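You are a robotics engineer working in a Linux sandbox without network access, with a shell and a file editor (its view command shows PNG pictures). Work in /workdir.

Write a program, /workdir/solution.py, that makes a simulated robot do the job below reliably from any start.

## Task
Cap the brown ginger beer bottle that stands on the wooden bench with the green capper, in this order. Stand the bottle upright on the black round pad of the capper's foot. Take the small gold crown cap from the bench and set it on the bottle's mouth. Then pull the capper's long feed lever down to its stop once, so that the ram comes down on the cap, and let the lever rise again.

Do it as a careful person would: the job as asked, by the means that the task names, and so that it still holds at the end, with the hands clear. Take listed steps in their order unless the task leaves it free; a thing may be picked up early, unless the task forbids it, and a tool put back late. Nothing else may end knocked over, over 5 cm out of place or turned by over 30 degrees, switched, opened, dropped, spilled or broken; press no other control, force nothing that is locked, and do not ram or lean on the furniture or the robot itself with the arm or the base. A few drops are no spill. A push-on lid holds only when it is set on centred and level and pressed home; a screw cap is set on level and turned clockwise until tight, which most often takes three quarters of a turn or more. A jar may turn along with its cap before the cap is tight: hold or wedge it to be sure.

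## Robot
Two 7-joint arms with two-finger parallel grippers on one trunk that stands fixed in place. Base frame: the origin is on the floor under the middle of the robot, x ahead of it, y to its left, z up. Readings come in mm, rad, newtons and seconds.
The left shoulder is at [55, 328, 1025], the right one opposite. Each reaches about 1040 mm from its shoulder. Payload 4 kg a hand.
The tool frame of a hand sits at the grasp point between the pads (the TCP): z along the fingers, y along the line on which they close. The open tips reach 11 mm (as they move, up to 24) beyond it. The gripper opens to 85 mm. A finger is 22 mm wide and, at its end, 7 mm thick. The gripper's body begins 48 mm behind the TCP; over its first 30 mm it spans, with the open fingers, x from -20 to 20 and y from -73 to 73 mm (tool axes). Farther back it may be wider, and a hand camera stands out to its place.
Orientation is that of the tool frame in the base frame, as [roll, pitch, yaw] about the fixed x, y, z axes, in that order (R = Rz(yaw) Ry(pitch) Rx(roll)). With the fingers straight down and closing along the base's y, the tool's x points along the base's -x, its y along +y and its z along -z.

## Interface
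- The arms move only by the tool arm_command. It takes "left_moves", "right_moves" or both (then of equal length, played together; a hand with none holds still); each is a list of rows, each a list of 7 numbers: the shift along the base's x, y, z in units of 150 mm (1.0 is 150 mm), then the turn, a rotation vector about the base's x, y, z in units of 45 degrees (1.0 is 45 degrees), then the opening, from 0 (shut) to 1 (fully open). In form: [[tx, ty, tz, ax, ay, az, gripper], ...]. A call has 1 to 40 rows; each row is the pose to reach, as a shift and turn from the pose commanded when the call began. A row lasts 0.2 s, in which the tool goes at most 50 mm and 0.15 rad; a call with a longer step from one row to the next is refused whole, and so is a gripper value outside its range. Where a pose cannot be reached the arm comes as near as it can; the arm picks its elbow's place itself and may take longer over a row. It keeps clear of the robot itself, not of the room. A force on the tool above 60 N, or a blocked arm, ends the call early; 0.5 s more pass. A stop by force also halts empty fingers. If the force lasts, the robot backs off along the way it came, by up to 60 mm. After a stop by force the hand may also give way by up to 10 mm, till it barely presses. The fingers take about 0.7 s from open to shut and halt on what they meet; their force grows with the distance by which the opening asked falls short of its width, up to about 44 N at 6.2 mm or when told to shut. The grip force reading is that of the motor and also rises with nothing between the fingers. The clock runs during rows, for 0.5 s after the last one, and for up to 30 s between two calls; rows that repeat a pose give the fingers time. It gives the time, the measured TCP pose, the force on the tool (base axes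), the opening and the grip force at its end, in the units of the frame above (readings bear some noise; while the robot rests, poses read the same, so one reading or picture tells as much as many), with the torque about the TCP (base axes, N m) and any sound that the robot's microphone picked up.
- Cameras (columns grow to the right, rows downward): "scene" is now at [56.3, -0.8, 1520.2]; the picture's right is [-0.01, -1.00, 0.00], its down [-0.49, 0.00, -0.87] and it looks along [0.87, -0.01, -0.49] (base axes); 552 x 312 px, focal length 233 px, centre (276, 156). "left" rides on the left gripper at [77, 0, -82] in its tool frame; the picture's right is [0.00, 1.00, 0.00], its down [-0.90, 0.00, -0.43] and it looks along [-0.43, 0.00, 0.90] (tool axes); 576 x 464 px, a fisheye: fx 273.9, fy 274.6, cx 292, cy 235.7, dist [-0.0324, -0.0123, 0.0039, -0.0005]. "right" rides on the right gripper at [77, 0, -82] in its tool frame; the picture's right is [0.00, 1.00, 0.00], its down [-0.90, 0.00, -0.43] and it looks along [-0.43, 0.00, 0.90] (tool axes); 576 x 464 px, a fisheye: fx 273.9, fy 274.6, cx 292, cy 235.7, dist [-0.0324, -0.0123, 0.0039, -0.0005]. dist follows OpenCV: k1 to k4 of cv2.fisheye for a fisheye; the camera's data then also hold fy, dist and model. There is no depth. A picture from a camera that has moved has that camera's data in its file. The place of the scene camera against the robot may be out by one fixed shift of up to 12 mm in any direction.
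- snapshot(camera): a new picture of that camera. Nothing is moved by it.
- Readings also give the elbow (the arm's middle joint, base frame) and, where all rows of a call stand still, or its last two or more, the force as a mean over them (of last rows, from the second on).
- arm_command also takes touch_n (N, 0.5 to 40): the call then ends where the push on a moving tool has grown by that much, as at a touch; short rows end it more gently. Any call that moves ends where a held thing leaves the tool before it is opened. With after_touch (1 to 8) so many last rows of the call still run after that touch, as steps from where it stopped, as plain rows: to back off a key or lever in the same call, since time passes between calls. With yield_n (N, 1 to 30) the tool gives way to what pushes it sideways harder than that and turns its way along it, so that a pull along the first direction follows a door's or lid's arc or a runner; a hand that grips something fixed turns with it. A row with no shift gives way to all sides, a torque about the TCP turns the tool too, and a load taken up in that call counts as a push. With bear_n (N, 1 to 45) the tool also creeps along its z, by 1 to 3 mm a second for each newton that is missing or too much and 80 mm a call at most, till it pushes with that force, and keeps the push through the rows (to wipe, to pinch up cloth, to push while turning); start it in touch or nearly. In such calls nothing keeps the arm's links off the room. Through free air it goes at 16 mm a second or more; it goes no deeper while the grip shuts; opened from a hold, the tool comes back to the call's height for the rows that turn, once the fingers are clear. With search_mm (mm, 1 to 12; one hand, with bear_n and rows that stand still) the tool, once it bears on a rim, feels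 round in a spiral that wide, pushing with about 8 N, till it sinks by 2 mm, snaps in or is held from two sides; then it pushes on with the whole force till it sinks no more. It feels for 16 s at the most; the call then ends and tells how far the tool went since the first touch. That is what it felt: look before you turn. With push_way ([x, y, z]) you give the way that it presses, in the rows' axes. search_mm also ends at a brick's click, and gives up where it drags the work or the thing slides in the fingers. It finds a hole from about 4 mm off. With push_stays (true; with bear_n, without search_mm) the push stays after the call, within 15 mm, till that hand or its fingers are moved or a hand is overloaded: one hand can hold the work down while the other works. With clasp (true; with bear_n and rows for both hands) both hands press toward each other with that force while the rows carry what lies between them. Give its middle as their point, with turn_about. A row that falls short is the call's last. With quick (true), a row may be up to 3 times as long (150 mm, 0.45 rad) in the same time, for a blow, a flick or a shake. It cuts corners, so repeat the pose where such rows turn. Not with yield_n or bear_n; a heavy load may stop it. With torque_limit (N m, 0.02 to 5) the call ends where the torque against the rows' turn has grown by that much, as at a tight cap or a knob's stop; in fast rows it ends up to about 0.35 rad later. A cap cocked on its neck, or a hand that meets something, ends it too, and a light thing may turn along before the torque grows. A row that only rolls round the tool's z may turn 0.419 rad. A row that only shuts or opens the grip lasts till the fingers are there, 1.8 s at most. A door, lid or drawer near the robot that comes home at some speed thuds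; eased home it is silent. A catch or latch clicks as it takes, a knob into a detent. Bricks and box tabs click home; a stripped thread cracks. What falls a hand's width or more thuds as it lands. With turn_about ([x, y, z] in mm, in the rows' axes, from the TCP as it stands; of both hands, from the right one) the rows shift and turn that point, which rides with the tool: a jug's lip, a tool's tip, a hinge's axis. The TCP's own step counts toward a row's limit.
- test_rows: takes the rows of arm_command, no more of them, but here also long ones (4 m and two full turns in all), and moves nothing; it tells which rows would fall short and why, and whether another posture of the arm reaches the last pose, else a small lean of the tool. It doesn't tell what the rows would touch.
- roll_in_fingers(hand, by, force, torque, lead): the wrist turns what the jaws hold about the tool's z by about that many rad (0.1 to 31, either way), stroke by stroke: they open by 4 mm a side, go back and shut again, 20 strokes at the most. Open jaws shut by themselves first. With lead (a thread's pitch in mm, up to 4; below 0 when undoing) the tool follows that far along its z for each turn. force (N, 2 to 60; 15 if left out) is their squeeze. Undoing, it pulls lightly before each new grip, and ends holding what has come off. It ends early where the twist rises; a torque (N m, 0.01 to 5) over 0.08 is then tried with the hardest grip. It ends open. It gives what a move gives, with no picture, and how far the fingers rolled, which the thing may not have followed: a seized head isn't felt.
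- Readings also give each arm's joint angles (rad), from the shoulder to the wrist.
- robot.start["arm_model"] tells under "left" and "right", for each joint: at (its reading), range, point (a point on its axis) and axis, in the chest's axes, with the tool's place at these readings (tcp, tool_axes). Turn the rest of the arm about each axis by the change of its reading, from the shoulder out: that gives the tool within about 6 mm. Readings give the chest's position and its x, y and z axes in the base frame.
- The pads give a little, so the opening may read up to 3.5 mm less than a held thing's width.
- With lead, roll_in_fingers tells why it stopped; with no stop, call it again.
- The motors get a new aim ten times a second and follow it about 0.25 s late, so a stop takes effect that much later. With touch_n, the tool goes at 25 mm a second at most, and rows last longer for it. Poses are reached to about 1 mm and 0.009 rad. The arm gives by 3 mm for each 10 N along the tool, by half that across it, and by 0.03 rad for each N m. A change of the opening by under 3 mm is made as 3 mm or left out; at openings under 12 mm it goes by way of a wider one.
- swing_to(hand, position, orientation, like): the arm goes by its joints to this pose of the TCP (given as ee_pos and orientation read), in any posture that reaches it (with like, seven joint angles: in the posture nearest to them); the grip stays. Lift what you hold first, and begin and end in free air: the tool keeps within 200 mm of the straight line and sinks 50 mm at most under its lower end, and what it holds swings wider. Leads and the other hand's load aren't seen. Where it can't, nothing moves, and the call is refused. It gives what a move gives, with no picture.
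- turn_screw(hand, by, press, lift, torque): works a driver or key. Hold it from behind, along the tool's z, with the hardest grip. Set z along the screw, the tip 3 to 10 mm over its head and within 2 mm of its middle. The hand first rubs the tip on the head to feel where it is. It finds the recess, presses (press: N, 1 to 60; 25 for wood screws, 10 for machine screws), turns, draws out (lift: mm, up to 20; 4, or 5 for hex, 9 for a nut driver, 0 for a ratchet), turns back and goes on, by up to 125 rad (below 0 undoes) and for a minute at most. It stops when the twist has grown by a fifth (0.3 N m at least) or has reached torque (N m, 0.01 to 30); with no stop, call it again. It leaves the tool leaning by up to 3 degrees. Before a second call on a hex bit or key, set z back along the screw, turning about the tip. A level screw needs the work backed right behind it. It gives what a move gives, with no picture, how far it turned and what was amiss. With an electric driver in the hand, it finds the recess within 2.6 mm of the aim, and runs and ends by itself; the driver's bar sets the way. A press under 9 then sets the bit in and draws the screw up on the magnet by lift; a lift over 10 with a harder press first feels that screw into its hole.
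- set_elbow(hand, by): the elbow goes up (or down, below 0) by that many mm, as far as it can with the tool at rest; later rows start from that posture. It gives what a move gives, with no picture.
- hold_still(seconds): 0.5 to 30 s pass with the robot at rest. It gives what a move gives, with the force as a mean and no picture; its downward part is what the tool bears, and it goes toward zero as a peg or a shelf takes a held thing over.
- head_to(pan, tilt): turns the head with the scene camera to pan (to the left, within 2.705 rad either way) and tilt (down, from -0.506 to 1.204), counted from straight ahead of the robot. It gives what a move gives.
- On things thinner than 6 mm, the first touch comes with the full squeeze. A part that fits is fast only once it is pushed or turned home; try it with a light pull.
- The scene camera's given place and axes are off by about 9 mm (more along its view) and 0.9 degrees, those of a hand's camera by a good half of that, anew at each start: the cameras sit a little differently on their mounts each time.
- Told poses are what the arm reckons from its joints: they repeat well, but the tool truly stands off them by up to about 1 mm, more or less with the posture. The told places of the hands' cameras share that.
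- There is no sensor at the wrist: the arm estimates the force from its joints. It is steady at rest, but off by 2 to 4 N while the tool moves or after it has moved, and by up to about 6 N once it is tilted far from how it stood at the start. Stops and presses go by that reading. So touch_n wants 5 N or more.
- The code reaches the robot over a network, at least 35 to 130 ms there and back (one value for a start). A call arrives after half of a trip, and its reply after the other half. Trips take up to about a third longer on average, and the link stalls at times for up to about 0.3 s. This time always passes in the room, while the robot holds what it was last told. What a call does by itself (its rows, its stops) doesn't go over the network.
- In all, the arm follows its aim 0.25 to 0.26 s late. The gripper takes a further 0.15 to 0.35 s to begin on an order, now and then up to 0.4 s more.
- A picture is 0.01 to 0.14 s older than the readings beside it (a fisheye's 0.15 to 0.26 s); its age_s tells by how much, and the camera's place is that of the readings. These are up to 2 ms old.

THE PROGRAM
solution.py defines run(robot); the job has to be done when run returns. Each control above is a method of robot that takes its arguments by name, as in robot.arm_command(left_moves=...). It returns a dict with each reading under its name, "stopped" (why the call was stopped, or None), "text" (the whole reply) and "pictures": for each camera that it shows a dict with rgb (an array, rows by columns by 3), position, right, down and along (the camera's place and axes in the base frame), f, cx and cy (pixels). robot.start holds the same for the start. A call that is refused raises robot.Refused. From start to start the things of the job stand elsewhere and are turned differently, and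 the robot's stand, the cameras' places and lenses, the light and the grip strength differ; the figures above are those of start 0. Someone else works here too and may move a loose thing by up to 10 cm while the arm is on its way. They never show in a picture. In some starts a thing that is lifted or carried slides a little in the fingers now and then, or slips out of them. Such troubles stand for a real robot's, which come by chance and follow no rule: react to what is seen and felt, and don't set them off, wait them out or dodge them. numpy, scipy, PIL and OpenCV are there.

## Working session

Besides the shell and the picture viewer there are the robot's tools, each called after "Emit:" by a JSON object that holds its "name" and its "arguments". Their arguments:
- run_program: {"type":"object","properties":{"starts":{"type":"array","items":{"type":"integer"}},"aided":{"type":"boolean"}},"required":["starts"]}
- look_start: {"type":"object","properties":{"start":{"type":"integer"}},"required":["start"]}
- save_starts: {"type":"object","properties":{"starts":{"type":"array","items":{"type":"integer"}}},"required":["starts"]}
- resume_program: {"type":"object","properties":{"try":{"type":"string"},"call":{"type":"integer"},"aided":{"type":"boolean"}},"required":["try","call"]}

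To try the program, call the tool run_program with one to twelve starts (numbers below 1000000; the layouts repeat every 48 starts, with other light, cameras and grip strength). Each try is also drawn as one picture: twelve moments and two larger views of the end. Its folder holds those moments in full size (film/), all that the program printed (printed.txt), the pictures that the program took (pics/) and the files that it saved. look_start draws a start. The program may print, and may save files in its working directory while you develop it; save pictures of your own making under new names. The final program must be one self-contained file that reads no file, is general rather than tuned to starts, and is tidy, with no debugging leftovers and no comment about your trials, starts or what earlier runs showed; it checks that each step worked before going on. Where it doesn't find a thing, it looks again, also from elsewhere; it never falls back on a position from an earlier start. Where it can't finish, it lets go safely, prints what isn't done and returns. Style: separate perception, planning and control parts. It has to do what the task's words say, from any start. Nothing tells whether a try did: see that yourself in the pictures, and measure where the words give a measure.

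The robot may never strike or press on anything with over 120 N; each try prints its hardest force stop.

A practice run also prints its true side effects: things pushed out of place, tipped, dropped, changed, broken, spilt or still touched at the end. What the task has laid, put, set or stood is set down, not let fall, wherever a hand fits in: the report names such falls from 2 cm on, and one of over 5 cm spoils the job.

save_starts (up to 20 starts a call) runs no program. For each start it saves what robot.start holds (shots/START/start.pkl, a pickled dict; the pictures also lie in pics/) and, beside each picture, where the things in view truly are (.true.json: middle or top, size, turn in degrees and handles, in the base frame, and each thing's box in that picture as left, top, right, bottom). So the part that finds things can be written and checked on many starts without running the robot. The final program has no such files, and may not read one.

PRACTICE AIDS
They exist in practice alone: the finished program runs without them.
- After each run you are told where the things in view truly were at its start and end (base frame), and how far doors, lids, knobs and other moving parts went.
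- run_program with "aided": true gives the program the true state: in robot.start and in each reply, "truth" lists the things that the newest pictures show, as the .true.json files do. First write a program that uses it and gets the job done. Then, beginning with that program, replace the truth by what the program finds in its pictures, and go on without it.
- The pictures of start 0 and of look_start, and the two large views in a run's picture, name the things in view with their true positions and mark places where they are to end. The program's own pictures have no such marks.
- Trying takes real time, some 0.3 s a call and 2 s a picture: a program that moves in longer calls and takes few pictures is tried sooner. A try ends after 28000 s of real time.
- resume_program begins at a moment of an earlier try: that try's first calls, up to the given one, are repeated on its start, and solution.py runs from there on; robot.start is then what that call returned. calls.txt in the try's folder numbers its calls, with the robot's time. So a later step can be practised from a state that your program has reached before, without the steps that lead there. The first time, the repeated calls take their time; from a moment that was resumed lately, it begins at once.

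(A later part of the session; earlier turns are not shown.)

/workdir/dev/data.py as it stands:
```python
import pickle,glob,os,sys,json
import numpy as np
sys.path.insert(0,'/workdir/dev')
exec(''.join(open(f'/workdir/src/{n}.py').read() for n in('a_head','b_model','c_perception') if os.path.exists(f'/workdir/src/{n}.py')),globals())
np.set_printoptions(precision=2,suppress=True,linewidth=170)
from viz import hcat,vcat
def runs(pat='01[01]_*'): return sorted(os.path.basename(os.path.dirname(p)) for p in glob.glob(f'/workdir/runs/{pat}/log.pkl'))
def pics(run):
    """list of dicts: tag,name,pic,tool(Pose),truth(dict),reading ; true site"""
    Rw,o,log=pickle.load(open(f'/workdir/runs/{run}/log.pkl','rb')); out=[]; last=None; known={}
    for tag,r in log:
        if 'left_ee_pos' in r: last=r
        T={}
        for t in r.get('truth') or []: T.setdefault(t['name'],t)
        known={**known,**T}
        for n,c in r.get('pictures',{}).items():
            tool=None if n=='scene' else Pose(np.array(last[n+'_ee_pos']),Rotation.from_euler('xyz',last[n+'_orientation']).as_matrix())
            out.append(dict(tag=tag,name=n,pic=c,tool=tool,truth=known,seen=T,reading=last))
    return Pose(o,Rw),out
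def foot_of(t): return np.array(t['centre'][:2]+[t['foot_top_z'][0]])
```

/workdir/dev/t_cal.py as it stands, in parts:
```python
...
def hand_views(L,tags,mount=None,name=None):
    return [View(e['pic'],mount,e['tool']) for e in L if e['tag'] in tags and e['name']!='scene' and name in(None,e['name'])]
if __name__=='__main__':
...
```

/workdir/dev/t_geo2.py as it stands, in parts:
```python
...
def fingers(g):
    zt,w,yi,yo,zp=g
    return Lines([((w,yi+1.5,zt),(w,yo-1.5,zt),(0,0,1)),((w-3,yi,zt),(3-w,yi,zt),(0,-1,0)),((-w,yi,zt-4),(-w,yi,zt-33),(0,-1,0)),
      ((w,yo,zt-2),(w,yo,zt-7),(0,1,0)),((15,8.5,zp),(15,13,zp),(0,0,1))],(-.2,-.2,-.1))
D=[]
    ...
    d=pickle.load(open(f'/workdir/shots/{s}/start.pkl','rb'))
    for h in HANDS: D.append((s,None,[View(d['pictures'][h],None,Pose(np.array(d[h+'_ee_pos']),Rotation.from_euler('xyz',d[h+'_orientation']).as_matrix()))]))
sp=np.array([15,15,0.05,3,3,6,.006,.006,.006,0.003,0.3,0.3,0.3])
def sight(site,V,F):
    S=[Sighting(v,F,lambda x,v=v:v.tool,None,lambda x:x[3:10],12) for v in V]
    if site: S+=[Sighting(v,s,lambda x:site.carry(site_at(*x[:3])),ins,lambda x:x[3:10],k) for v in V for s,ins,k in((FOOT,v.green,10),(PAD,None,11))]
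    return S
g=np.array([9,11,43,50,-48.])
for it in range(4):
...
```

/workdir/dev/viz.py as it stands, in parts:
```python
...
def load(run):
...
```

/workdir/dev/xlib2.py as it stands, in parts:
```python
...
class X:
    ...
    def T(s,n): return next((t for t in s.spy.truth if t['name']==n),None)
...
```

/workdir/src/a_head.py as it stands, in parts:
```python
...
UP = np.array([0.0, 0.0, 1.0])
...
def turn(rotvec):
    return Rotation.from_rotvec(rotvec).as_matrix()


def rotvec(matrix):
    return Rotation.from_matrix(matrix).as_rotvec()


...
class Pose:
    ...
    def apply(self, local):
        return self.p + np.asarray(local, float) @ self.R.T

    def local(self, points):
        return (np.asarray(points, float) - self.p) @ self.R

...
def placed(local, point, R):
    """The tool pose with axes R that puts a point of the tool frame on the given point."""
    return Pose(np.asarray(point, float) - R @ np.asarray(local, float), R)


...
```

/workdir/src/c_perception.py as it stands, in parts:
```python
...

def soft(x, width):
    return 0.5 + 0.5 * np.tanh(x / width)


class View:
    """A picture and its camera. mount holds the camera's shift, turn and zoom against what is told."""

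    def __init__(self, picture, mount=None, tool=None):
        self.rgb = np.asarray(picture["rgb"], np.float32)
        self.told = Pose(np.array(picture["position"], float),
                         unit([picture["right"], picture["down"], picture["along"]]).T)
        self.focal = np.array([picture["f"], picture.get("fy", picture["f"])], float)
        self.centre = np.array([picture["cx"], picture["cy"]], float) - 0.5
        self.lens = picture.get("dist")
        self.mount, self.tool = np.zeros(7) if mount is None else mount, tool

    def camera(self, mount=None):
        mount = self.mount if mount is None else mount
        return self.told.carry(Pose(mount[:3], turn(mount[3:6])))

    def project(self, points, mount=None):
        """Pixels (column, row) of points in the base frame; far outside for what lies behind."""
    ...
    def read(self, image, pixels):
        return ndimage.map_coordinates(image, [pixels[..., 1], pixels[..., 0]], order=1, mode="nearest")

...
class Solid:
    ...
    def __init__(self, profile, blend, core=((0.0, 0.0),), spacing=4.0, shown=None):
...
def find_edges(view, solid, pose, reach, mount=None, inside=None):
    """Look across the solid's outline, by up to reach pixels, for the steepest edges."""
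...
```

View /workdir/pics/a.png

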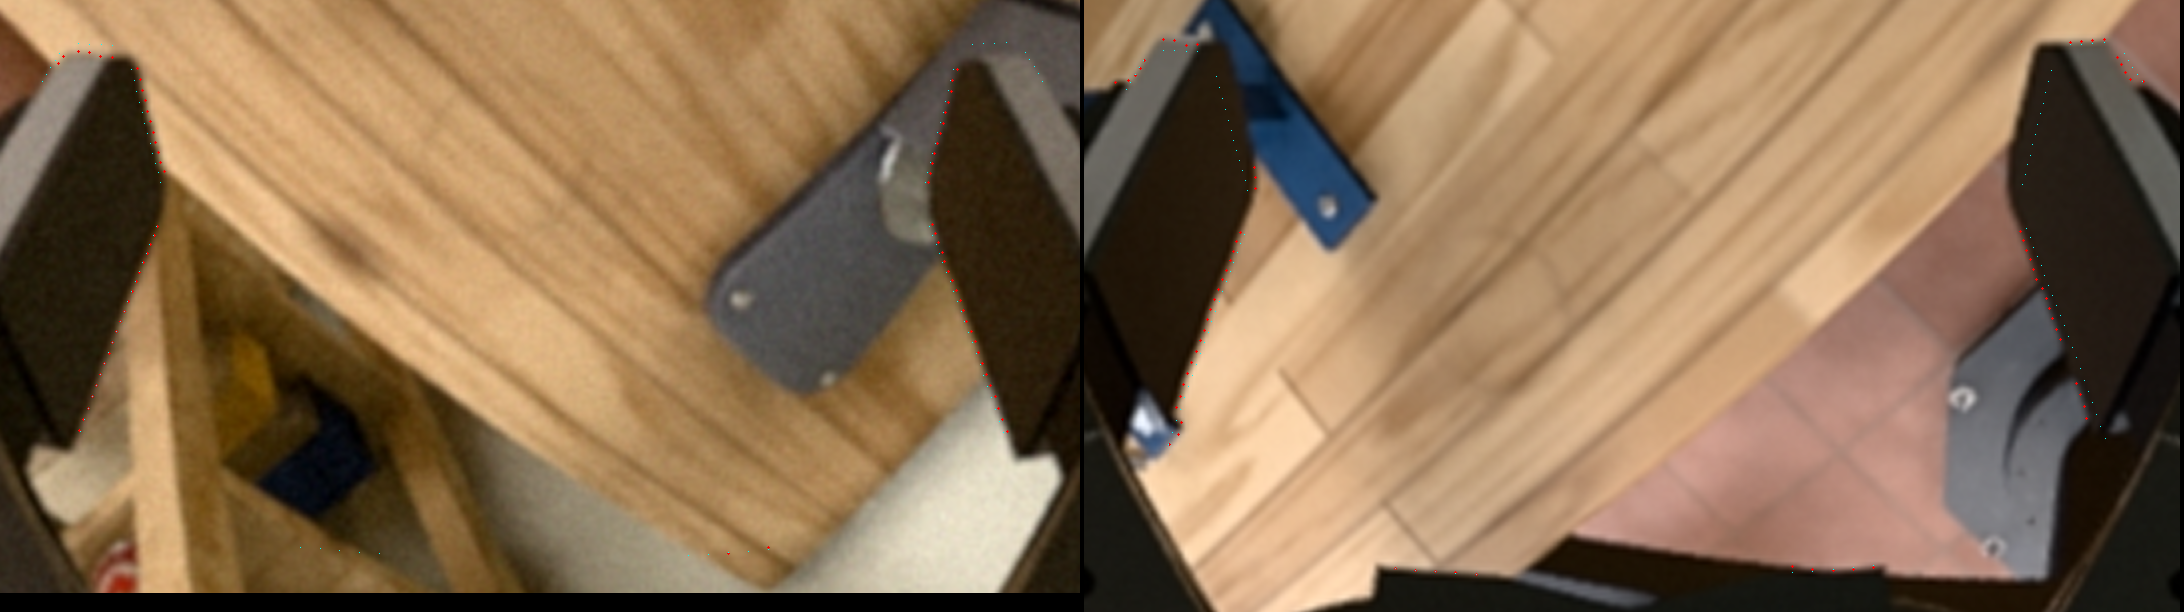

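```bash
cd /workdir/dev; python3 - <<'E'
s=open('t_geo2.py').read()
s=s.replace("zt,w,yi,yo,zp=g","zt,w,yi,yo,yb=g").replace("((-w,yi,zt-4),(-w,yi,zt-33),(0,-1,0))","((-w,yi+0.1*(yb-yi),zt-4),(-w,yb,zt-33),(0,-1,0))").replace(",((15,8.5,zp),(15,13,zp),(0,0,1))","")
s=s.replace("g=np.array([9,11,43,50,-48.])","g=np.array([9,11,43,50,43.])").replace("(w,yi+1.5,zt),(w,yo-1.5,zt)","(w,yi+1.5,zt),(w,yi+5.2,zt)").replace("(w-3,yi,zt),(3-w,yi,zt)","(8,yi,zt),(-8,yi,zt)")
open('t_geo2.py','w').write(s)
E
time python3 t_geo2.py
```

```text
[ 9.53 10.71 42.09 48.89 42.09] [0.45 0.08 0.18 0.22 0.17] [0.48 0.64 0.7 ]
[ 9.49 10.55 41.81 48.53 41.8 ] [0.43 0.07 0.17 0.21 0.17] [0.52 0.63 0.71]
[ 9.39 10.47 41.76 48.45 41.74] [0.42 0.07 0.17 0.2  0.16] [0.52 0.63 0.71]
[ 9.3  10.4  41.74 48.44 41.71] [0.42 0.07 0.17 0.2  0.16] [0.52 0.63 0.72]
[[-1.75  1.24  0.11  0.75  5.39  7.13  0.28 -0.22 -0.33 -0.17 -0.1  -0.23 -0.15  0.71]
 [-0.82  0.89  0.15 -0.57 -0.31  8.39 -0.26  0.    0.23 -0.17 -0.08 -0.31 -0.28  0.63]
 [-1.53  0.61  0.01 -0.42  5.17 -9.8  -0.21 -0.22 -0.21 -0.16 -0.16 -0.17 -0.03  0.87]
 [-0.55  1.57 -0.01  2.96  1.58  0.49  0.46 -0.28  0.   -0.03 -0.08 -0.05 -0.16  0.6 ]
 [-1.4  -0.83 -0.32  0.11  6.    4.13 -0.21  0.3  -0.07 -0.09 -0.12 -0.22 -0.14  0.72]
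 [ 0.69  0.05 -0.14  0.13 -3.43 12.58  0.04 -0.07 -0.25 -0.02 -0.14 -0.08  0.06  0.51]
 [-1.46  0.41 -0.09 -0.78  5.92 -0.07  0.56  0.22 -0.22 -0.19 -0.08 -0.14 -0.05  0.49]
 [ 0.7   0.55  0.18 -0.72  1.08 -0.63  0.04  0.38 -0.08  0.03  0.02 -0.05  0.02  0.75]
 [-1.2   0.37 -0.12 -1.18 -2.08  0.4  -0.01 -0.41 -0.13 -0.11 -0.05 -0.13 -0.1   0.69]
 [ 1.26  1.31 -0.   -4.43  2.43 12.5   0.26 -0.19 -0.21 -0.07 -0.07 -0.11  0.06  0.55]
 [-1.28  0.16 -0.26  2.71 -0.64 -6.57 -0.14 -0.4  -0.16 -0.16 -0.21 -0.21 -0.08  0.65]]
[-0.67  0.58 -0.05 -0.13  1.92  2.6   0.07 -0.08 -0.13 -0.1  -0.1  -0.15 -0.08]
[ 0.    0.    0.    0.86  0.07 -2.06  0.    0.04  0.   -0.01  0.    0.   -0.01]
[0.   0.   0.   3.07 2.85 6.81 0.07 0.11 0.17 0.02 0.   0.   0.07]
real	0m22.460s
user	0m22.056s
sys	0m0.472s
```

```bash
cd /workdir/dev; cat > /tmp/m.py <<'E'
import sys; sys.path.insert(0,'/workdir/dev')
src=open('/workdir/dev/t_geo2.py').read(); exec(src[:src.index('g=np.array')])
F=fingers([9.3,10.4,41.74,48.44,41.71]); ims=[]
cuts=np.cumsum([0,4,4,12,12,21,21,5,5])
for name,site,V in (D[1],D[5],D[6],D[8]):
    x,q=fit(sight(site,V,F),np.zeros(13),sp,(22,14,7,3,2.5))
    for v in V:
        v.mount=x[3:10]
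        e=find_edges(v,F,v.tool,4); r=((v.project(v.tool.apply(e.points))-e.pixels)*e.normals).sum(1); r[e.weights<0.5]=np.nan
        print(name[4:],len(r),np.array([np.nanmedian(r[a:b]) for a,b in zip(cuts,cuts[1:])]).round(1),'gravity',(v.tool.R.T@-UP).round(1))
E
python3 /tmp/m.py 2>/dev/null
```

```text
start3 84 [ 2.7  3.3 -2.3  1.4 -1.7  2.7  nan -2. ] gravity [-0.3  0.3  0.9]
start3 84 [4.  4.1 0.1 0.4 0.2 0.5 0.2 0.1] gravity [0.  0.6 0.8]
start3 84 [ 2.9  3.   0.4 -0.8  1.5 -0.3 -1.3  0.5] gravity [0.3 0.3 0.9]
start58 84 [ 0.1 -0.1 -2.6  0.1 -0.4  2.6 -0.7 -3.4] gravity [-0.4 -0.5  0.8]
start58 84 [ 1.6  1.2 -0.1 -1.6  2.   0.6  nan  nan] gravity [-0.8  0.   0.6]
start58 84 [ 0.7 -0.1  2.1 -3.6  3.9 -1.3 -4.2  0.3] gravity [-0.4  0.5  0.8]
start61 84 [ 3.3 -2.8 -1.9 -0.4 -2.3  2.1  1.6 -2. ] gravity [-0.5  0.4  0.8]
start61 84 [ 3.4  2.9  nan -0.1  0.   0.1 -0.1 -0.1] gravity [0.  0.8 0.6]
start61 84 [ 1.5  1.5  0.6 -0.6  1.8 -0.2 -2.1 -0.6] gravity [0.5 0.4 0.8]
start73 84 [ nan  nan -1.1  1.  -2.7  0.6  3.6 -0.7] gravity [-0.3  0.3  0.9]
start73 84 [ nan  4.   nan  0.3 -0.6  0.1  nan  0.2] gravity [-0.   0.6  0.8]
start73 84 [ 3.8  3.5  0.8 -0.2  0.7 -0.5 -0.7  0.3] gravity [0.3 0.3 0.9]
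```

```bash
cd /workdir/dev; cat > /tmp/m.py <<'E'
import sys; sys.path.insert(0,'/workdir/dev')
from data import *
np.set_printoptions(precision=4)
R0=None
for run in ('010_start3','011_start58'):
    site,L=pics(run)
    for e in L:
        if e['tool'] is None: continue
        v=View(e['pic']); R=e['tool'].R.T@v.told.R
        if R0 is None: R0=R; print(R, e['tool'].local(v.told.p))
        if run=='010_start3' or e['tag'] in('start','survey'): print(e['tag'].ljust(9),e['tool'].local(v.told.p).round(1),np.degrees(rotvec(R@R0.T)).round(2),e['pic']['age_s'])
Rw,o,log=pickle.load(open('/workdir/runs/010_start3/log.pkl','rb')); print([r for t,r in log if t=='survey'][0].keys())
E
python3 /tmp/m.py
```

```text
[[-0.0001 -0.9032 -0.4293]
 [ 1.     -0.0007  0.001 ]
 [-0.0012 -0.4292  0.9032]] [ 76.8033   0.1176 -81.7712]
start     [ 76.8   0.1 -81.8] [-0. -0. -0.] 0.252
start     [ 77.8   0.4 -81.1] [-0.02 -0.11  0.  ] 0.178
survey    [ 76.3  -0.5 -81. ] [ 0.11 -0.01  0.01] 0.176
survey    [ 76.1   0.3 -81.4] [ 0.14 -0.08 -0.02] 0.182
survey    [ 76.6   0.7 -80.9] [ 0.13 -0.2  -0.08] 0.179
b look    [ 76.4  -0.7 -81.6] [ 0.12 -0.06  0.05] 0.186
b near    [ 76.4  -0.1 -81.7] [ 0.14 -0.11  0.03] 0.206
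b grip    [ 76.6  -0.5 -81.6] [ 0.05 -0.07  0.04] 0.178
b shut    [ 76.4  -0.3 -81.8] [ 0.11 -0.02  0.08] 0.174
b lifted  [ 76.6  -0.6 -81.5] [ 0.05 -0.01  0.03] 0.201
b before  [ 76.4  -0.9 -81.6] [ 0.1  -0.01  0.04] 0.194
b over    [ 76.8  -0.8 -81.6] [ 0.12 -0.04  0.  ] 0.19
b out     [ 76.9  -0.7 -81.4] [ 0.11 -0.04  0.04] 0.184
b clear   [ 76.5  -0.8 -81.5] [ 0.03 -0.    0.04] 0.178
c look    [ 76.3  -0.4 -81.7] [ 0.13 -0.08  0.04] 0.203
c hover   [ 76.5  -0.6 -81.7] [ 0.12 -0.06  0.03] 0.202
c shut    [ 76.2  -0.5 -82. ] [ 0.09 -0.03  0.06] 0.192
c lifted  [ 76.6  -0.5 -81.6] [ 0.05 -0.05  0.02] 0.185
c below   [ 76.4  -0.7 -80.9] [0.22 0.   0.13] 0.193
c facing  [ 76.4  -0.4 -81.9] [0.13 0.01 0.03] 0.207
c over    [ 76.4  -0.4 -81.6] [ 0.07 -0.02  0.02] 0.193
c seated  [ 76.1  -0.8 -81.7] [0.11 0.02 0.04] 0.197
c clear   [ 76.5  -0.6 -81.4] [0.1  0.02 0.02] 0.194
l look    [ 76.6  -0.  -82.1] [ 0.09 -0.09  0.03] 0.19
l done    [ 76.6   0.  -82.4] [ 0.02 -0.05  0.05] 0.205
start     [ 77.    0.2 -81.8] [-0.07 -0.07 -0.06] 0.185
start     [ 77.9   0.1 -81.3] [-0.06 -0.08 -0.12] 0.205
survey    [ 76.2  -0.9 -81.5] [ 0.16 -0.06 -0.01] 0.219
survey    [ 76.3   0.1 -81.7] [ 0.14 -0.16  0.01] 0.214
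survey    [ 76.6   1.  -81.8] [ 0.04 -0.17  0.05] 0.199
dict_keys(['stopped', 'text', 'taken', 'truth', 'pictures'])
```

```bash
cd /workdir; python3 - <<'E'
p='src/c_perception.py'; s=open(p).read()
s=s.replace("def __init__(self, picture, mount=None, tool=None):","def __init__(self, picture, mount=None):")
s=s.replace("        self.mount, self.tool = np.zeros(7) if mount is None else mount, tool\n","""        self.mount = np.zeros(7) if mount is None else mount

    @cached_property
    def tool(self):
        \"\"\"The pose of the hand that bears this camera.\"\"\"
        return placed(HAND_CAMERA.p, self.told.p, self.told.R @ HAND_CAMERA.R.T)
""")
s=s.replace("def soft(x, width):","""HAND_CAMERA = Pose(np.array([77.0, 0.0, -82.0]), turn([0, -0.4436, 0]) @ turn([0, 0, np.pi / 2]))


def soft(x, width):""")
open(p,'w').write(s)
p='dev/t_cal.py'; s=open(p).read(); s=s.replace("View(e['pic'],mount,e['tool'])","View(e['pic'],mount)"); open(p,'w').write(s)
p='dev/t_geo2.py'; s=open(p).read(); s=s.replace(",None,Pose(np.array(d[h+'_ee_pos']),Rotation.from_euler('xyz',d[h+'_orientation']).as_matrix()))",")")
s=s.replace("g=np.array([9,11,43,50,43.])","g=np.array([9.5,10.6,42,48.8,42.])")
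open(p,'w').write(s)
E
cd dev; python3 -c "
from data import *
print(HAND_CAMERA.R)"; time python3 t_geo2.py
```

```text
[[ 0.   -0.9  -0.43]
 [ 1.    0.    0.  ]
 [ 0.   -0.43  0.9 ]]
[ 9.45 10.54 42.06 48.8  42.02] [0.41 0.07 0.16 0.2  0.16] [0.6  0.65 0.75]
[ 9.44 10.5  42.07 48.8  42.02] [0.41 0.07 0.16 0.2  0.16] [0.52 0.67 0.75]
[ 9.41 10.46 42.07 48.82 42.01] [0.41 0.07 0.16 0.2  0.16] [0.51 0.67 0.75]
[ 9.33 10.41 42.04 48.84 41.98] [0.41 0.07 0.16 0.2  0.16] [0.51 0.67 0.75]
[[-1.74  1.2   0.06  0.58  4.79  6.98  0.19 -0.21 -0.28 -0.17 -0.1  -0.24 -0.05  0.72]
 [-0.77  0.93  0.1  -0.14  0.36  8.48 -0.18 -0.06  0.21 -0.17 -0.07 -0.3  -0.2   0.81]
 [-1.55  0.54  0.02  0.09  4.2  -9.64 -0.32 -0.28 -0.18 -0.18 -0.2  -0.19 -0.01  0.87]
 [-0.47  1.54  0.03  2.73 -0.16  0.75  0.24 -0.23 -0.06 -0.05 -0.09 -0.07  0.01  0.83]
 [-1.42 -0.81 -0.29  0.27  5.4   4.63 -0.27  0.29 -0.08 -0.12 -0.16 -0.24 -0.02  0.87]
 [ 0.72  0.23 -0.09 -0.43 -1.04 12.02  0.31  0.02 -0.37  0.01 -0.04 -0.02  0.13  0.84]
 [-1.4   0.43 -0.17 -0.13  6.42  0.24  0.63  0.13 -0.19 -0.22 -0.08 -0.13  0.02  0.81]
 [ 0.73  0.52  0.18 -1.35  0.67  0.13  0.01  0.46 -0.04 -0.01 -0.04 -0.08 -0.01  0.78]
 [-1.22  0.45 -0.12 -0.15 -2.39  0.5  -0.06 -0.54 -0.19 -0.11 -0.06 -0.12 -0.    0.72]
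 [ 1.3   1.31 -0.01 -4.36  3.87 11.8   0.41 -0.18 -0.3  -0.03  0.02 -0.07  0.1   0.79]
 [-1.35  0.3  -0.06  1.98  0.71 -6.82  0.04 -0.27 -0.3  -0.12 -0.18 -0.19 -0.06  0.83]]
[-0.65  0.6  -0.03 -0.08  2.08  2.64  0.09 -0.08 -0.16 -0.11 -0.09 -0.15 -0.01]
[ 0.    0.    0.    0.98 -0.01 -2.2   0.    0.03 -0.01 -0.01  0.    0.   -0.01]
[0.   0.   0.   2.92 2.75 6.86 0.07 0.1  0.17 0.02 0.   0.   0.08]
real	0m23.081s
user	0m22.686s
sys	0m0.464s
```

```bash
cd /workdir; ls -la . src dev; wc -l src/*; cat src/a_head.py src/b_model.py
```

```text
.:
total 96
drwxr-xr-x  9 agent agent  4096 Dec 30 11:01 .
drwxr-xr-x 22 root  root   4096 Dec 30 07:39 ..
drwxr-xr-x  2 agent agent  4096 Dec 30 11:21 dev
-rw-r--r--  1 agent agent   618 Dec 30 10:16 k0.py
-rw-r--r--  1 agent agent   421 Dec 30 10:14 mont.py
drwxr-xr-x  2 agent agent  4096 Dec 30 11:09 pics
drwxr-xr-x 21 agent agent  4096 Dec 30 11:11 runs
drwxr-xr-x 38 agent agent  4096 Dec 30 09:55 shots
-rw-r--r--  1 agent agent 42029 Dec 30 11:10 solution.py
drwxr-xr-x  2 agent agent  4096 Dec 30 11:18 src
drwxr-xr-x  2 agent agent  4096 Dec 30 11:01 src_v1
drwxr-xr-x  3 agent agent  4096 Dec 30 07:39 start0
-rw-r--r--  1 agent agent   997 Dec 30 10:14 tab.py
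-rw-r--r--  1 agent agent  1272 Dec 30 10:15 tab2.py

dev:
total 88
drwxr-xr-x 2 agent agent 4096 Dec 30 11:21 .
drwxr-xr-x 9 agent agent 4096 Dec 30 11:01 ..
-rw-r--r-- 1 agent agent 1374 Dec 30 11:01 chain.py
-rw-r--r-- 1 agent agent 1181 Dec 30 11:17 data.py
-rw-r--r-- 1 agent agent  922 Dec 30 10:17 e1.py
-rw-r--r-- 1 agent agent 1689 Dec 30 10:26 e2.py
-rw-r--r-- 1 agent agent 1635 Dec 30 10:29 e3.py
-rw-r--r-- 1 agent agent 1282 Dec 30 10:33 e4.py
-rw-r--r-- 1 agent agent 1449 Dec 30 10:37 e5.py
-rw-r--r-- 1 agent agent 3796 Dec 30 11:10 e6.py
-rw-r--r-- 1 agent agent 1331 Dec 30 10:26 feas.py
-rw-r--r-- 1 agent agent 1083 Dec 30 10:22 kin.py
-rwxr-xr-x 1 agent agent  126 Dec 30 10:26 mk.sh
-rw-r--r-- 1 agent agent  514 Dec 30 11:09 sheet.py
-rw-r--r-- 1 agent agent 1703 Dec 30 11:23 t_cal.py
-rw-r--r-- 1 agent agent 2072 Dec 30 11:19 t_geo.py
-rw-r--r-- 1 agent agent 2271 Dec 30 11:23 t_geo2.py
-rw-r--r-- 1 agent agent  387 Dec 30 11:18 t_site.py
-rw-r--r-- 1 agent agent 3850 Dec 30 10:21 viz.py
-rw-r--r-- 1 agent agent 2437 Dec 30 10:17 xlib.py
-rw-r--r-- 1 agent agent 4190 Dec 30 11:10 xlib2.py

src:
total 64
drwxr-xr-x 2 agent agent  4096 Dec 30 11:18 .
drwxr-xr-x 9 agent agent  4096 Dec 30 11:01 ..
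-rw-r--r-- 1 agent agent  3115 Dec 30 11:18 a_head.py
-rw-r--r-- 1 agent agent  9329 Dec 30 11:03 b_model.py
-rw-r--r-- 1 agent agent 13309 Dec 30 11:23 c_perception.py
-rw-r--r-- 1 agent agent 19362 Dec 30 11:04 d_plan.py
-rw-r--r-- 1 agent agent  2275 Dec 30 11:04 e_control.py
  110 src/a_head.py
  178 src/b_model.py
  259 src/c_perception.py
  402 src/d_plan.py
   55 src/e_control.py
 1004 total
"""Cap a bottle with the bench capper: bottle on the pad, cap on the bottle, pull the lever.

Parts: geometry, models (robot and workshop), perception, planning, control, the job.
Lengths are in mm. The "site" frame hangs on the capper: its origin is on the floor under
the pad, x points to the capper's column, y to the left and z up.
"""
import itertools
from dataclasses import dataclass
from functools import cached_property

import cv2
import numpy as np
from scipy import ndimage
from scipy.spatial.transform import Rotation

HANDS = ("left", "right")
UP = np.array([0.0, 0.0, 1.0])

BENCH_Z = 905.0
FOOT_Z = 921.0
PAD_Z = 923.0
PAD_RADIUS = 34.0
BOTTLE_HEIGHT = 212.0
BOTTLE_RADIUS = 30.0
MOUTH_RADIUS = 12.2
CAP_RADIUS = 16.0
CAP_HEIGHT = 7.0
CAP_DEPTH = 6.0
LEVER_PIVOT = np.array([18.0, -33.0, 1277.0])
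LEVER_REST = np.radians(8.0)
LEVER_STROKE = np.radians(62.0)
LEVER_GRIP = 165.0
FULL_OPENING = 85.0


class Setback(Exception):
    """A step did not work; it may be tried again."""


def other_hand(hand):
    return HANDS[1 - HANDS.index(hand)]


# ======================================================================== geometry

def turn(rotvec):
    return Rotation.from_rotvec(rotvec).as_matrix()


def rotvec(matrix):
    return Rotation.from_matrix(matrix).as_rotvec()


def unit(v):
    v = np.asarray(v, float)
    return v / np.linalg.norm(v, axis=-1, keepdims=True)


def heading(azimuth):
    return np.array([np.cos(azimuth), np.sin(azimuth), 0.0])


def attitude(azimuth, pitch):
    """Tool axes with the fingers dipping by pitch, closing level, the camera on top."""
    along = np.cos(pitch) * heading(azimuth) - np.sin(pitch) * UP
    top = np.sin(pitch) * heading(azimuth) + np.cos(pitch) * UP
    return np.column_stack([top, np.cross(along, top), along])


@dataclass
class Pose:
    p: np.ndarray
    R: np.ndarray

    def shifted(self, by):
        return Pose(self.p + by, self.R)

    def apply(self, local):
        return self.p + np.asarray(local, float) @ self.R.T

    def local(self, points):
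        return (np.asarray(points, float) - self.p) @ self.R

    def carry(self, pose):
        """A pose given in this frame, in the frame that holds this one."""
        return Pose(self.apply(pose.p), self.R @ pose.R)

    def toward(self, other, part):
        return Pose(self.p + part * (other.p - self.p),
                    turn(part * rotvec(other.R @ self.R.T)) @ self.R)

    def gap(self, other):
        return np.linalg.norm(other.p - self.p), np.linalg.norm(rotvec(other.R @ self.R.T))


def placed(local, point, R):
    """The tool pose with axes R that puts a point of the tool frame on the given point."""
    return Pose(np.asarray(point, float) - R @ np.asarray(local, float), R)


def interpolate(poses, step, turn_step):
    """The poses after the first, with more in between so that no step is longer than given."""
    out = []
    for a, b in zip(poses, poses[1:]):
        length, angle = a.gap(b)
        n = max(1, int(np.ceil(max(length / step, angle / turn_step))))
        out += [a.toward(b, k / n) for k in range(1, n + 1)]
    return out


# ======================================================================== models

def block(x, y, z):
    """An obstacle: middle, half sizes and corner radius."""
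    return [np.mean(x), np.mean(y), np.mean(z), np.ptp(x) / 2, np.ptp(y) / 2, np.ptp(z) / 2, 0.0]


def post(x, y, radius, z):
    return [x, y, np.mean(z), 0.0, 0.0, np.ptp(z) / 2, radius]


# The fixed furniture of the workshop, in the site frame.
WORKSHOP = {
    "bench": [block((-282, 345), (-505, 1800), (0, BENCH_Z))],
    "walls": [block((338, 600), (-900, 2000), (0, 2600)), block((-2000, 600), (-800, -498), (0, 2600)),
              block((115, 345), (-310, 1400), (1474, 1900)), block((200, 345), (-270, -230), (1360, 1480))],
    "rack": [block((-464, -416), (-500, -178), (0, 1820)), block((-1600, -420), (-500, -182), (0, 1162)),
             block((-1600, -420), (-500, -206), (1160, 1262)), block((-1600, -420), (-500, -182), (1456, 1820))],
    "fruit press": [block((-56, -24), (289, 531), (905, 1293)), block((-114, 32), (281, 329), (905, 915)),
                    block((-114, 32), (491, 539), (905, 915)), post(-40, 410, 90, (980, 1262)),
                    block((-160, -40), (398, 422), (960, 1020)), post(-40, 410, 12, (1290, 1445)),
                    block((-130, 10), (365, 455), (1285, 1360))],
    "can crusher": [block((-84, 48), (-390, -290), (905, 1285)), block((-177, 48), (-398, -282), (905, 921)),
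                    block((-66, -5), (-390, -325), (1280, 1450))],
    "stock": [post(179, 200, 73, (905, 955)), block((180, 280), (-350, -175), (905, 1035)),
              post(106, 800, 112, (905, 1095)), block((-10, 340), (930, 1800), (905, 1120))],
    "foot": [block((-137, 0), (-55, 55), (905, PAD_Z)), block((0, 106), (-45, 45), (905, PAD_Z))],
    "column": [block((46, 104), (-12, 12), (905, 1320))],
    "head": [block((-22, 94), (-22, 22), (1243, 1308)), post(0, 0, 9, (1185, 1367)),
             block((6, 30), (-42, -20), (1265, 1290))],
    "bell": [post(0, 0, 18, (1162, 1190))],
    "lever": [block((-2, 22), (-39, -27), (1277, 1395)), block((-22, 14), (-45, -21), (1390, 1478))],
}

# Spheres (x, y, z, radius) that cover the hand behind its fingers, in the tool frame.
PALM = np.array(
    [(0, 0, -76, 29), (0, 0, -118, 41), (0, 0, -152, 41), (0, 0, -190, 41), (0, 0, -228, 41),
     (0, 0, -268, 50), (76, 0, -101, 22), (50, 0, -118, 12), (65, 0, -150, 22)]
    + [(x, side * y, z, r) for side in (-1, 1) for x, y, z, r in
       [(0, 24, -70, 23), (0, 54, -68, 20), (-43, 6, -95, 15), (-43, 6, -114, 15), (65, 27, -150, 22)]], float)
UPPER_ARM = np.array([(0.0, 75), (0.18, 62), (0.35, 52), (0.5, 52), (0.67, 56), (0.84, 66), (1.0, 72)])
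FOREARM = np.array([(0.2, 60), (0.4, 48), (0.6, 43), (0.8, 50), (1.0, 59)])
ARM_SPHERES = len(UPPER_ARM) + len(FOREARM)
FINGERTIP_SPHERES = 6


def finger_reach(opening):
    """How far the fingertips stand beyond the TCP; they swing forward as they close."""
    return np.sqrt(57.15 ** 2 - (opening / 2 - 5.1) ** 2) - 32.2


def hand_spheres(opening):
    tip, y = finger_reach(opening), opening / 2
    knuckles = [(0, y + 12, tip - 43, 16), (0, 0.5 * y + 32, tip - 64, 19), (0, 0.6 * y + 6, tip - 58, 20)]
    tips = [(-5, y + 4, tip - 6, 7.5), (5, y + 4, tip - 6, 7.5), (0, y + 5, tip - 22, 11)]
    both = [(x, side * y, z, r) for part in (knuckles, tips) for x, y, z, r in part for side in (-1, 1)]
    return np.vstack([PALM, both])


class Arm:
    """Kinematics of one arm, for many postures at once."""

    def __init__(self, model, chest):
        self.at = np.array(model["at"])
        self.points = chest.apply(model["point"])
        self.axes = unit(model["axis"]) @ chest.R.T
        self.tcp = chest.apply(model["tcp"])
        self.tool = chest.R @ Rotation.from_matrix(np.array(model["tool_axes"]).T).as_matrix()
        self.low, self.high = np.array(model["range"]).T
        self.cross = np.array([np.cross(np.eye(3), a) for a in self.axes])

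    def forward(self, q):
        """TCP, tool axes, joint points and joint axes for postures q (n by 7)."""
        q = np.atleast_2d(q) - self.at
        R, t = np.broadcast_to(np.eye(3), (len(q), 3, 3)), np.zeros((len(q), 3))
        points, axes = [], []
        for i, K in enumerate(self.cross):
            points.append(R @ self.points[i] + t)
            axes.append(R @ self.axes[i])
            angle = q[:, i, None, None]
            R = R @ (np.eye(3) + np.sin(angle) * K + (1 - np.cos(angle)) * (K @ K))
            t = points[-1] - R @ self.points[i]
        return R @ self.tcp + t, R @ self.tool, np.stack(points, 1), np.stack(axes, 1)

    def pose(self, q):
        p, R, _, _ = self.forward(q)
        return Pose(p[0], R[0])

    def solve(self, q, p, R, rounds):
        """Least joint motion from q to the poses, as the arm's own controller takes it."""
        q = np.array(q, float)
        for k in range(rounds + 1):
            tcp, tool, points, axes = self.forward(q)
            error = np.hstack([(p - tcp) / 300, rotvec(R @ tool.transpose(0, 2, 1))])
            if k == rounds:
                return q, np.abs(error).max(1) < 0.003
            Jt = np.concatenate([np.cross(axes, tcp[:, None] - points) / 300, axes], 2)
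            step = (Jt @ np.linalg.solve(Jt.transpose(0, 2, 1) @ Jt + 2e-4 * np.eye(6), error[..., None]))[..., 0]
            q += step * np.minimum(1, 0.5 / (np.abs(step).max(1, keepdims=True) + 1e-9))

    def ease(self, q):
        """How far (rad) the joints are from their limits and the elbow from being stretched."""
        return np.minimum(np.minimum(q - self.low, self.high - q).min(-1), q[..., 3] - 0.3)

    def spheres(self, q, opening):
        """Middles (n, m, 3) and radii (m) of the spheres that cover the arm and its hand."""
        tcp, tool, points, _ = self.forward(q)
        shoulder, elbow, wrist = points[:, 1, None], points[:, 3, None], points[:, 5, None]
        hand = hand_spheres(opening)
        middles = np.concatenate([shoulder + UPPER_ARM[:, :1] * (elbow - shoulder),
                                  elbow + FOREARM[:, :1] * (wrist - elbow),
                                  tcp[:, None] + hand[:, :3] @ tool.transpose(0, 2, 1)], 1)
        return middles, np.concatenate([UPPER_ARM[:, 1], FOREARM[:, 1], hand[:, 3]])


def distance_to(points, obstacles):
    """Signed distance from points (..., 3) to the nearest of the obstacles."""
    x, y, z = (np.ascontiguousarray(points[..., k], np.float32) for k in range(3))
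    nearest = np.full(x.shape, 1e4, np.float32)
    for cx, cy, cz, hx, hy, hz, radius in np.array(obstacles, np.float32).reshape(-1, 7):
        dx, dy, dz = np.abs(x - cx) - hx, np.abs(y - cy) - hy, np.abs(z - cz) - hz
        level = np.sqrt(np.maximum(dx, 0) ** 2 + np.maximum(dy, 0) ** 2) + np.minimum(np.maximum(dx, dy), 0) - radius
        d = np.sqrt(np.maximum(level, 0) ** 2 + np.maximum(dz, 0) ** 2) + np.minimum(np.maximum(level, dz), 0)
        np.minimum(nearest, d, out=nearest)
    return nearest


def bottle_blocks(foot):
    x, y, z = foot
    return [post(x, y, BOTTLE_RADIUS, (z, z + 135)), post(x, y, 24, (z + 135, z + 160)),
            post(x, y, 16, (z + 160, z + BOTTLE_HEIGHT + 2))]


def apart(a, a_radii, b, b_radii):
    """For each set of spheres in a, the least gap to the spheres b."""
    square = (a * a).sum(2)[:, :, None] + (b * b).sum(2)[:, None] - 2 * a @ b.transpose(0, 2, 1)
    return (np.sqrt(np.maximum(square, 0)) - a_radii[:, None] - b_radii).min((1, 2))


class Space:
    """The room that one arm has among obstacles (site frame), the other arm and its own body.

    The hand has to work at the `near` obstacles: its fingertips may meet them, and the rest
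    of it counts as clear of them with less room to spare. `doubt` is how far the site may be off.
    """

    NEAR_ALLOWANCE = 20.0
    ROBOT_MARGIN = 15.0

    def __init__(self, arm, site, far, near, other_arm, opening, doubt):
        self.arm, self.site, self.far, self.near = arm, site, far, near
        self.other_arm, self.opening, self.doubt = other_arm, opening, doubt
        x, y, z = arm.points[0]
        self.stand = [post(x, y, 52, (700, z + 150))]
        self.trunk = [block((-90, 190), (-475, 475), (0, 745)), post(x, -y, 52, (700, z + 150)),
                      post(-40, 0, 28, (700, 1500)), post(5, 0, 80, (1460, 1580))]

    def clearance(self, q):
        q = np.atleast_2d(q)
        return np.concatenate([self._clearance(q[k:k + 1500]) for k in range(0, len(q), 1500)] or [[]])

    def _clearance(self, q):
        middles, radii = self.arm.spheres(q, self.opening)
        local = self.site.local(middles)
        room = (distance_to(local, self.far) - radii).min(1)
        if self.near:
            gap = (distance_to(local, self.near) - radii)[:, :-FINGERTIP_SPHERES]
            gap[:, ARM_SPHERES:] += self.NEAR_ALLOWANCE
            room = np.minimum(room, gap.min(1))
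        outer = slice(ARM_SPHERES - 2, None)
        own = [(distance_to(middles[:, 2:], self.trunk) - radii[2:]).min(1),
               (distance_to(middles[:, outer], self.stand) - radii[outer]).min(1),
               apart(middles[:, outer], radii[outer], middles[:, :3], radii[:3])]
        if self.other_arm is not None:
            own.append(apart(middles, radii, *self.other_arm))
        return np.minimum(room - self.doubt, np.min(own, 0) - self.ROBOT_MARGIN)
```

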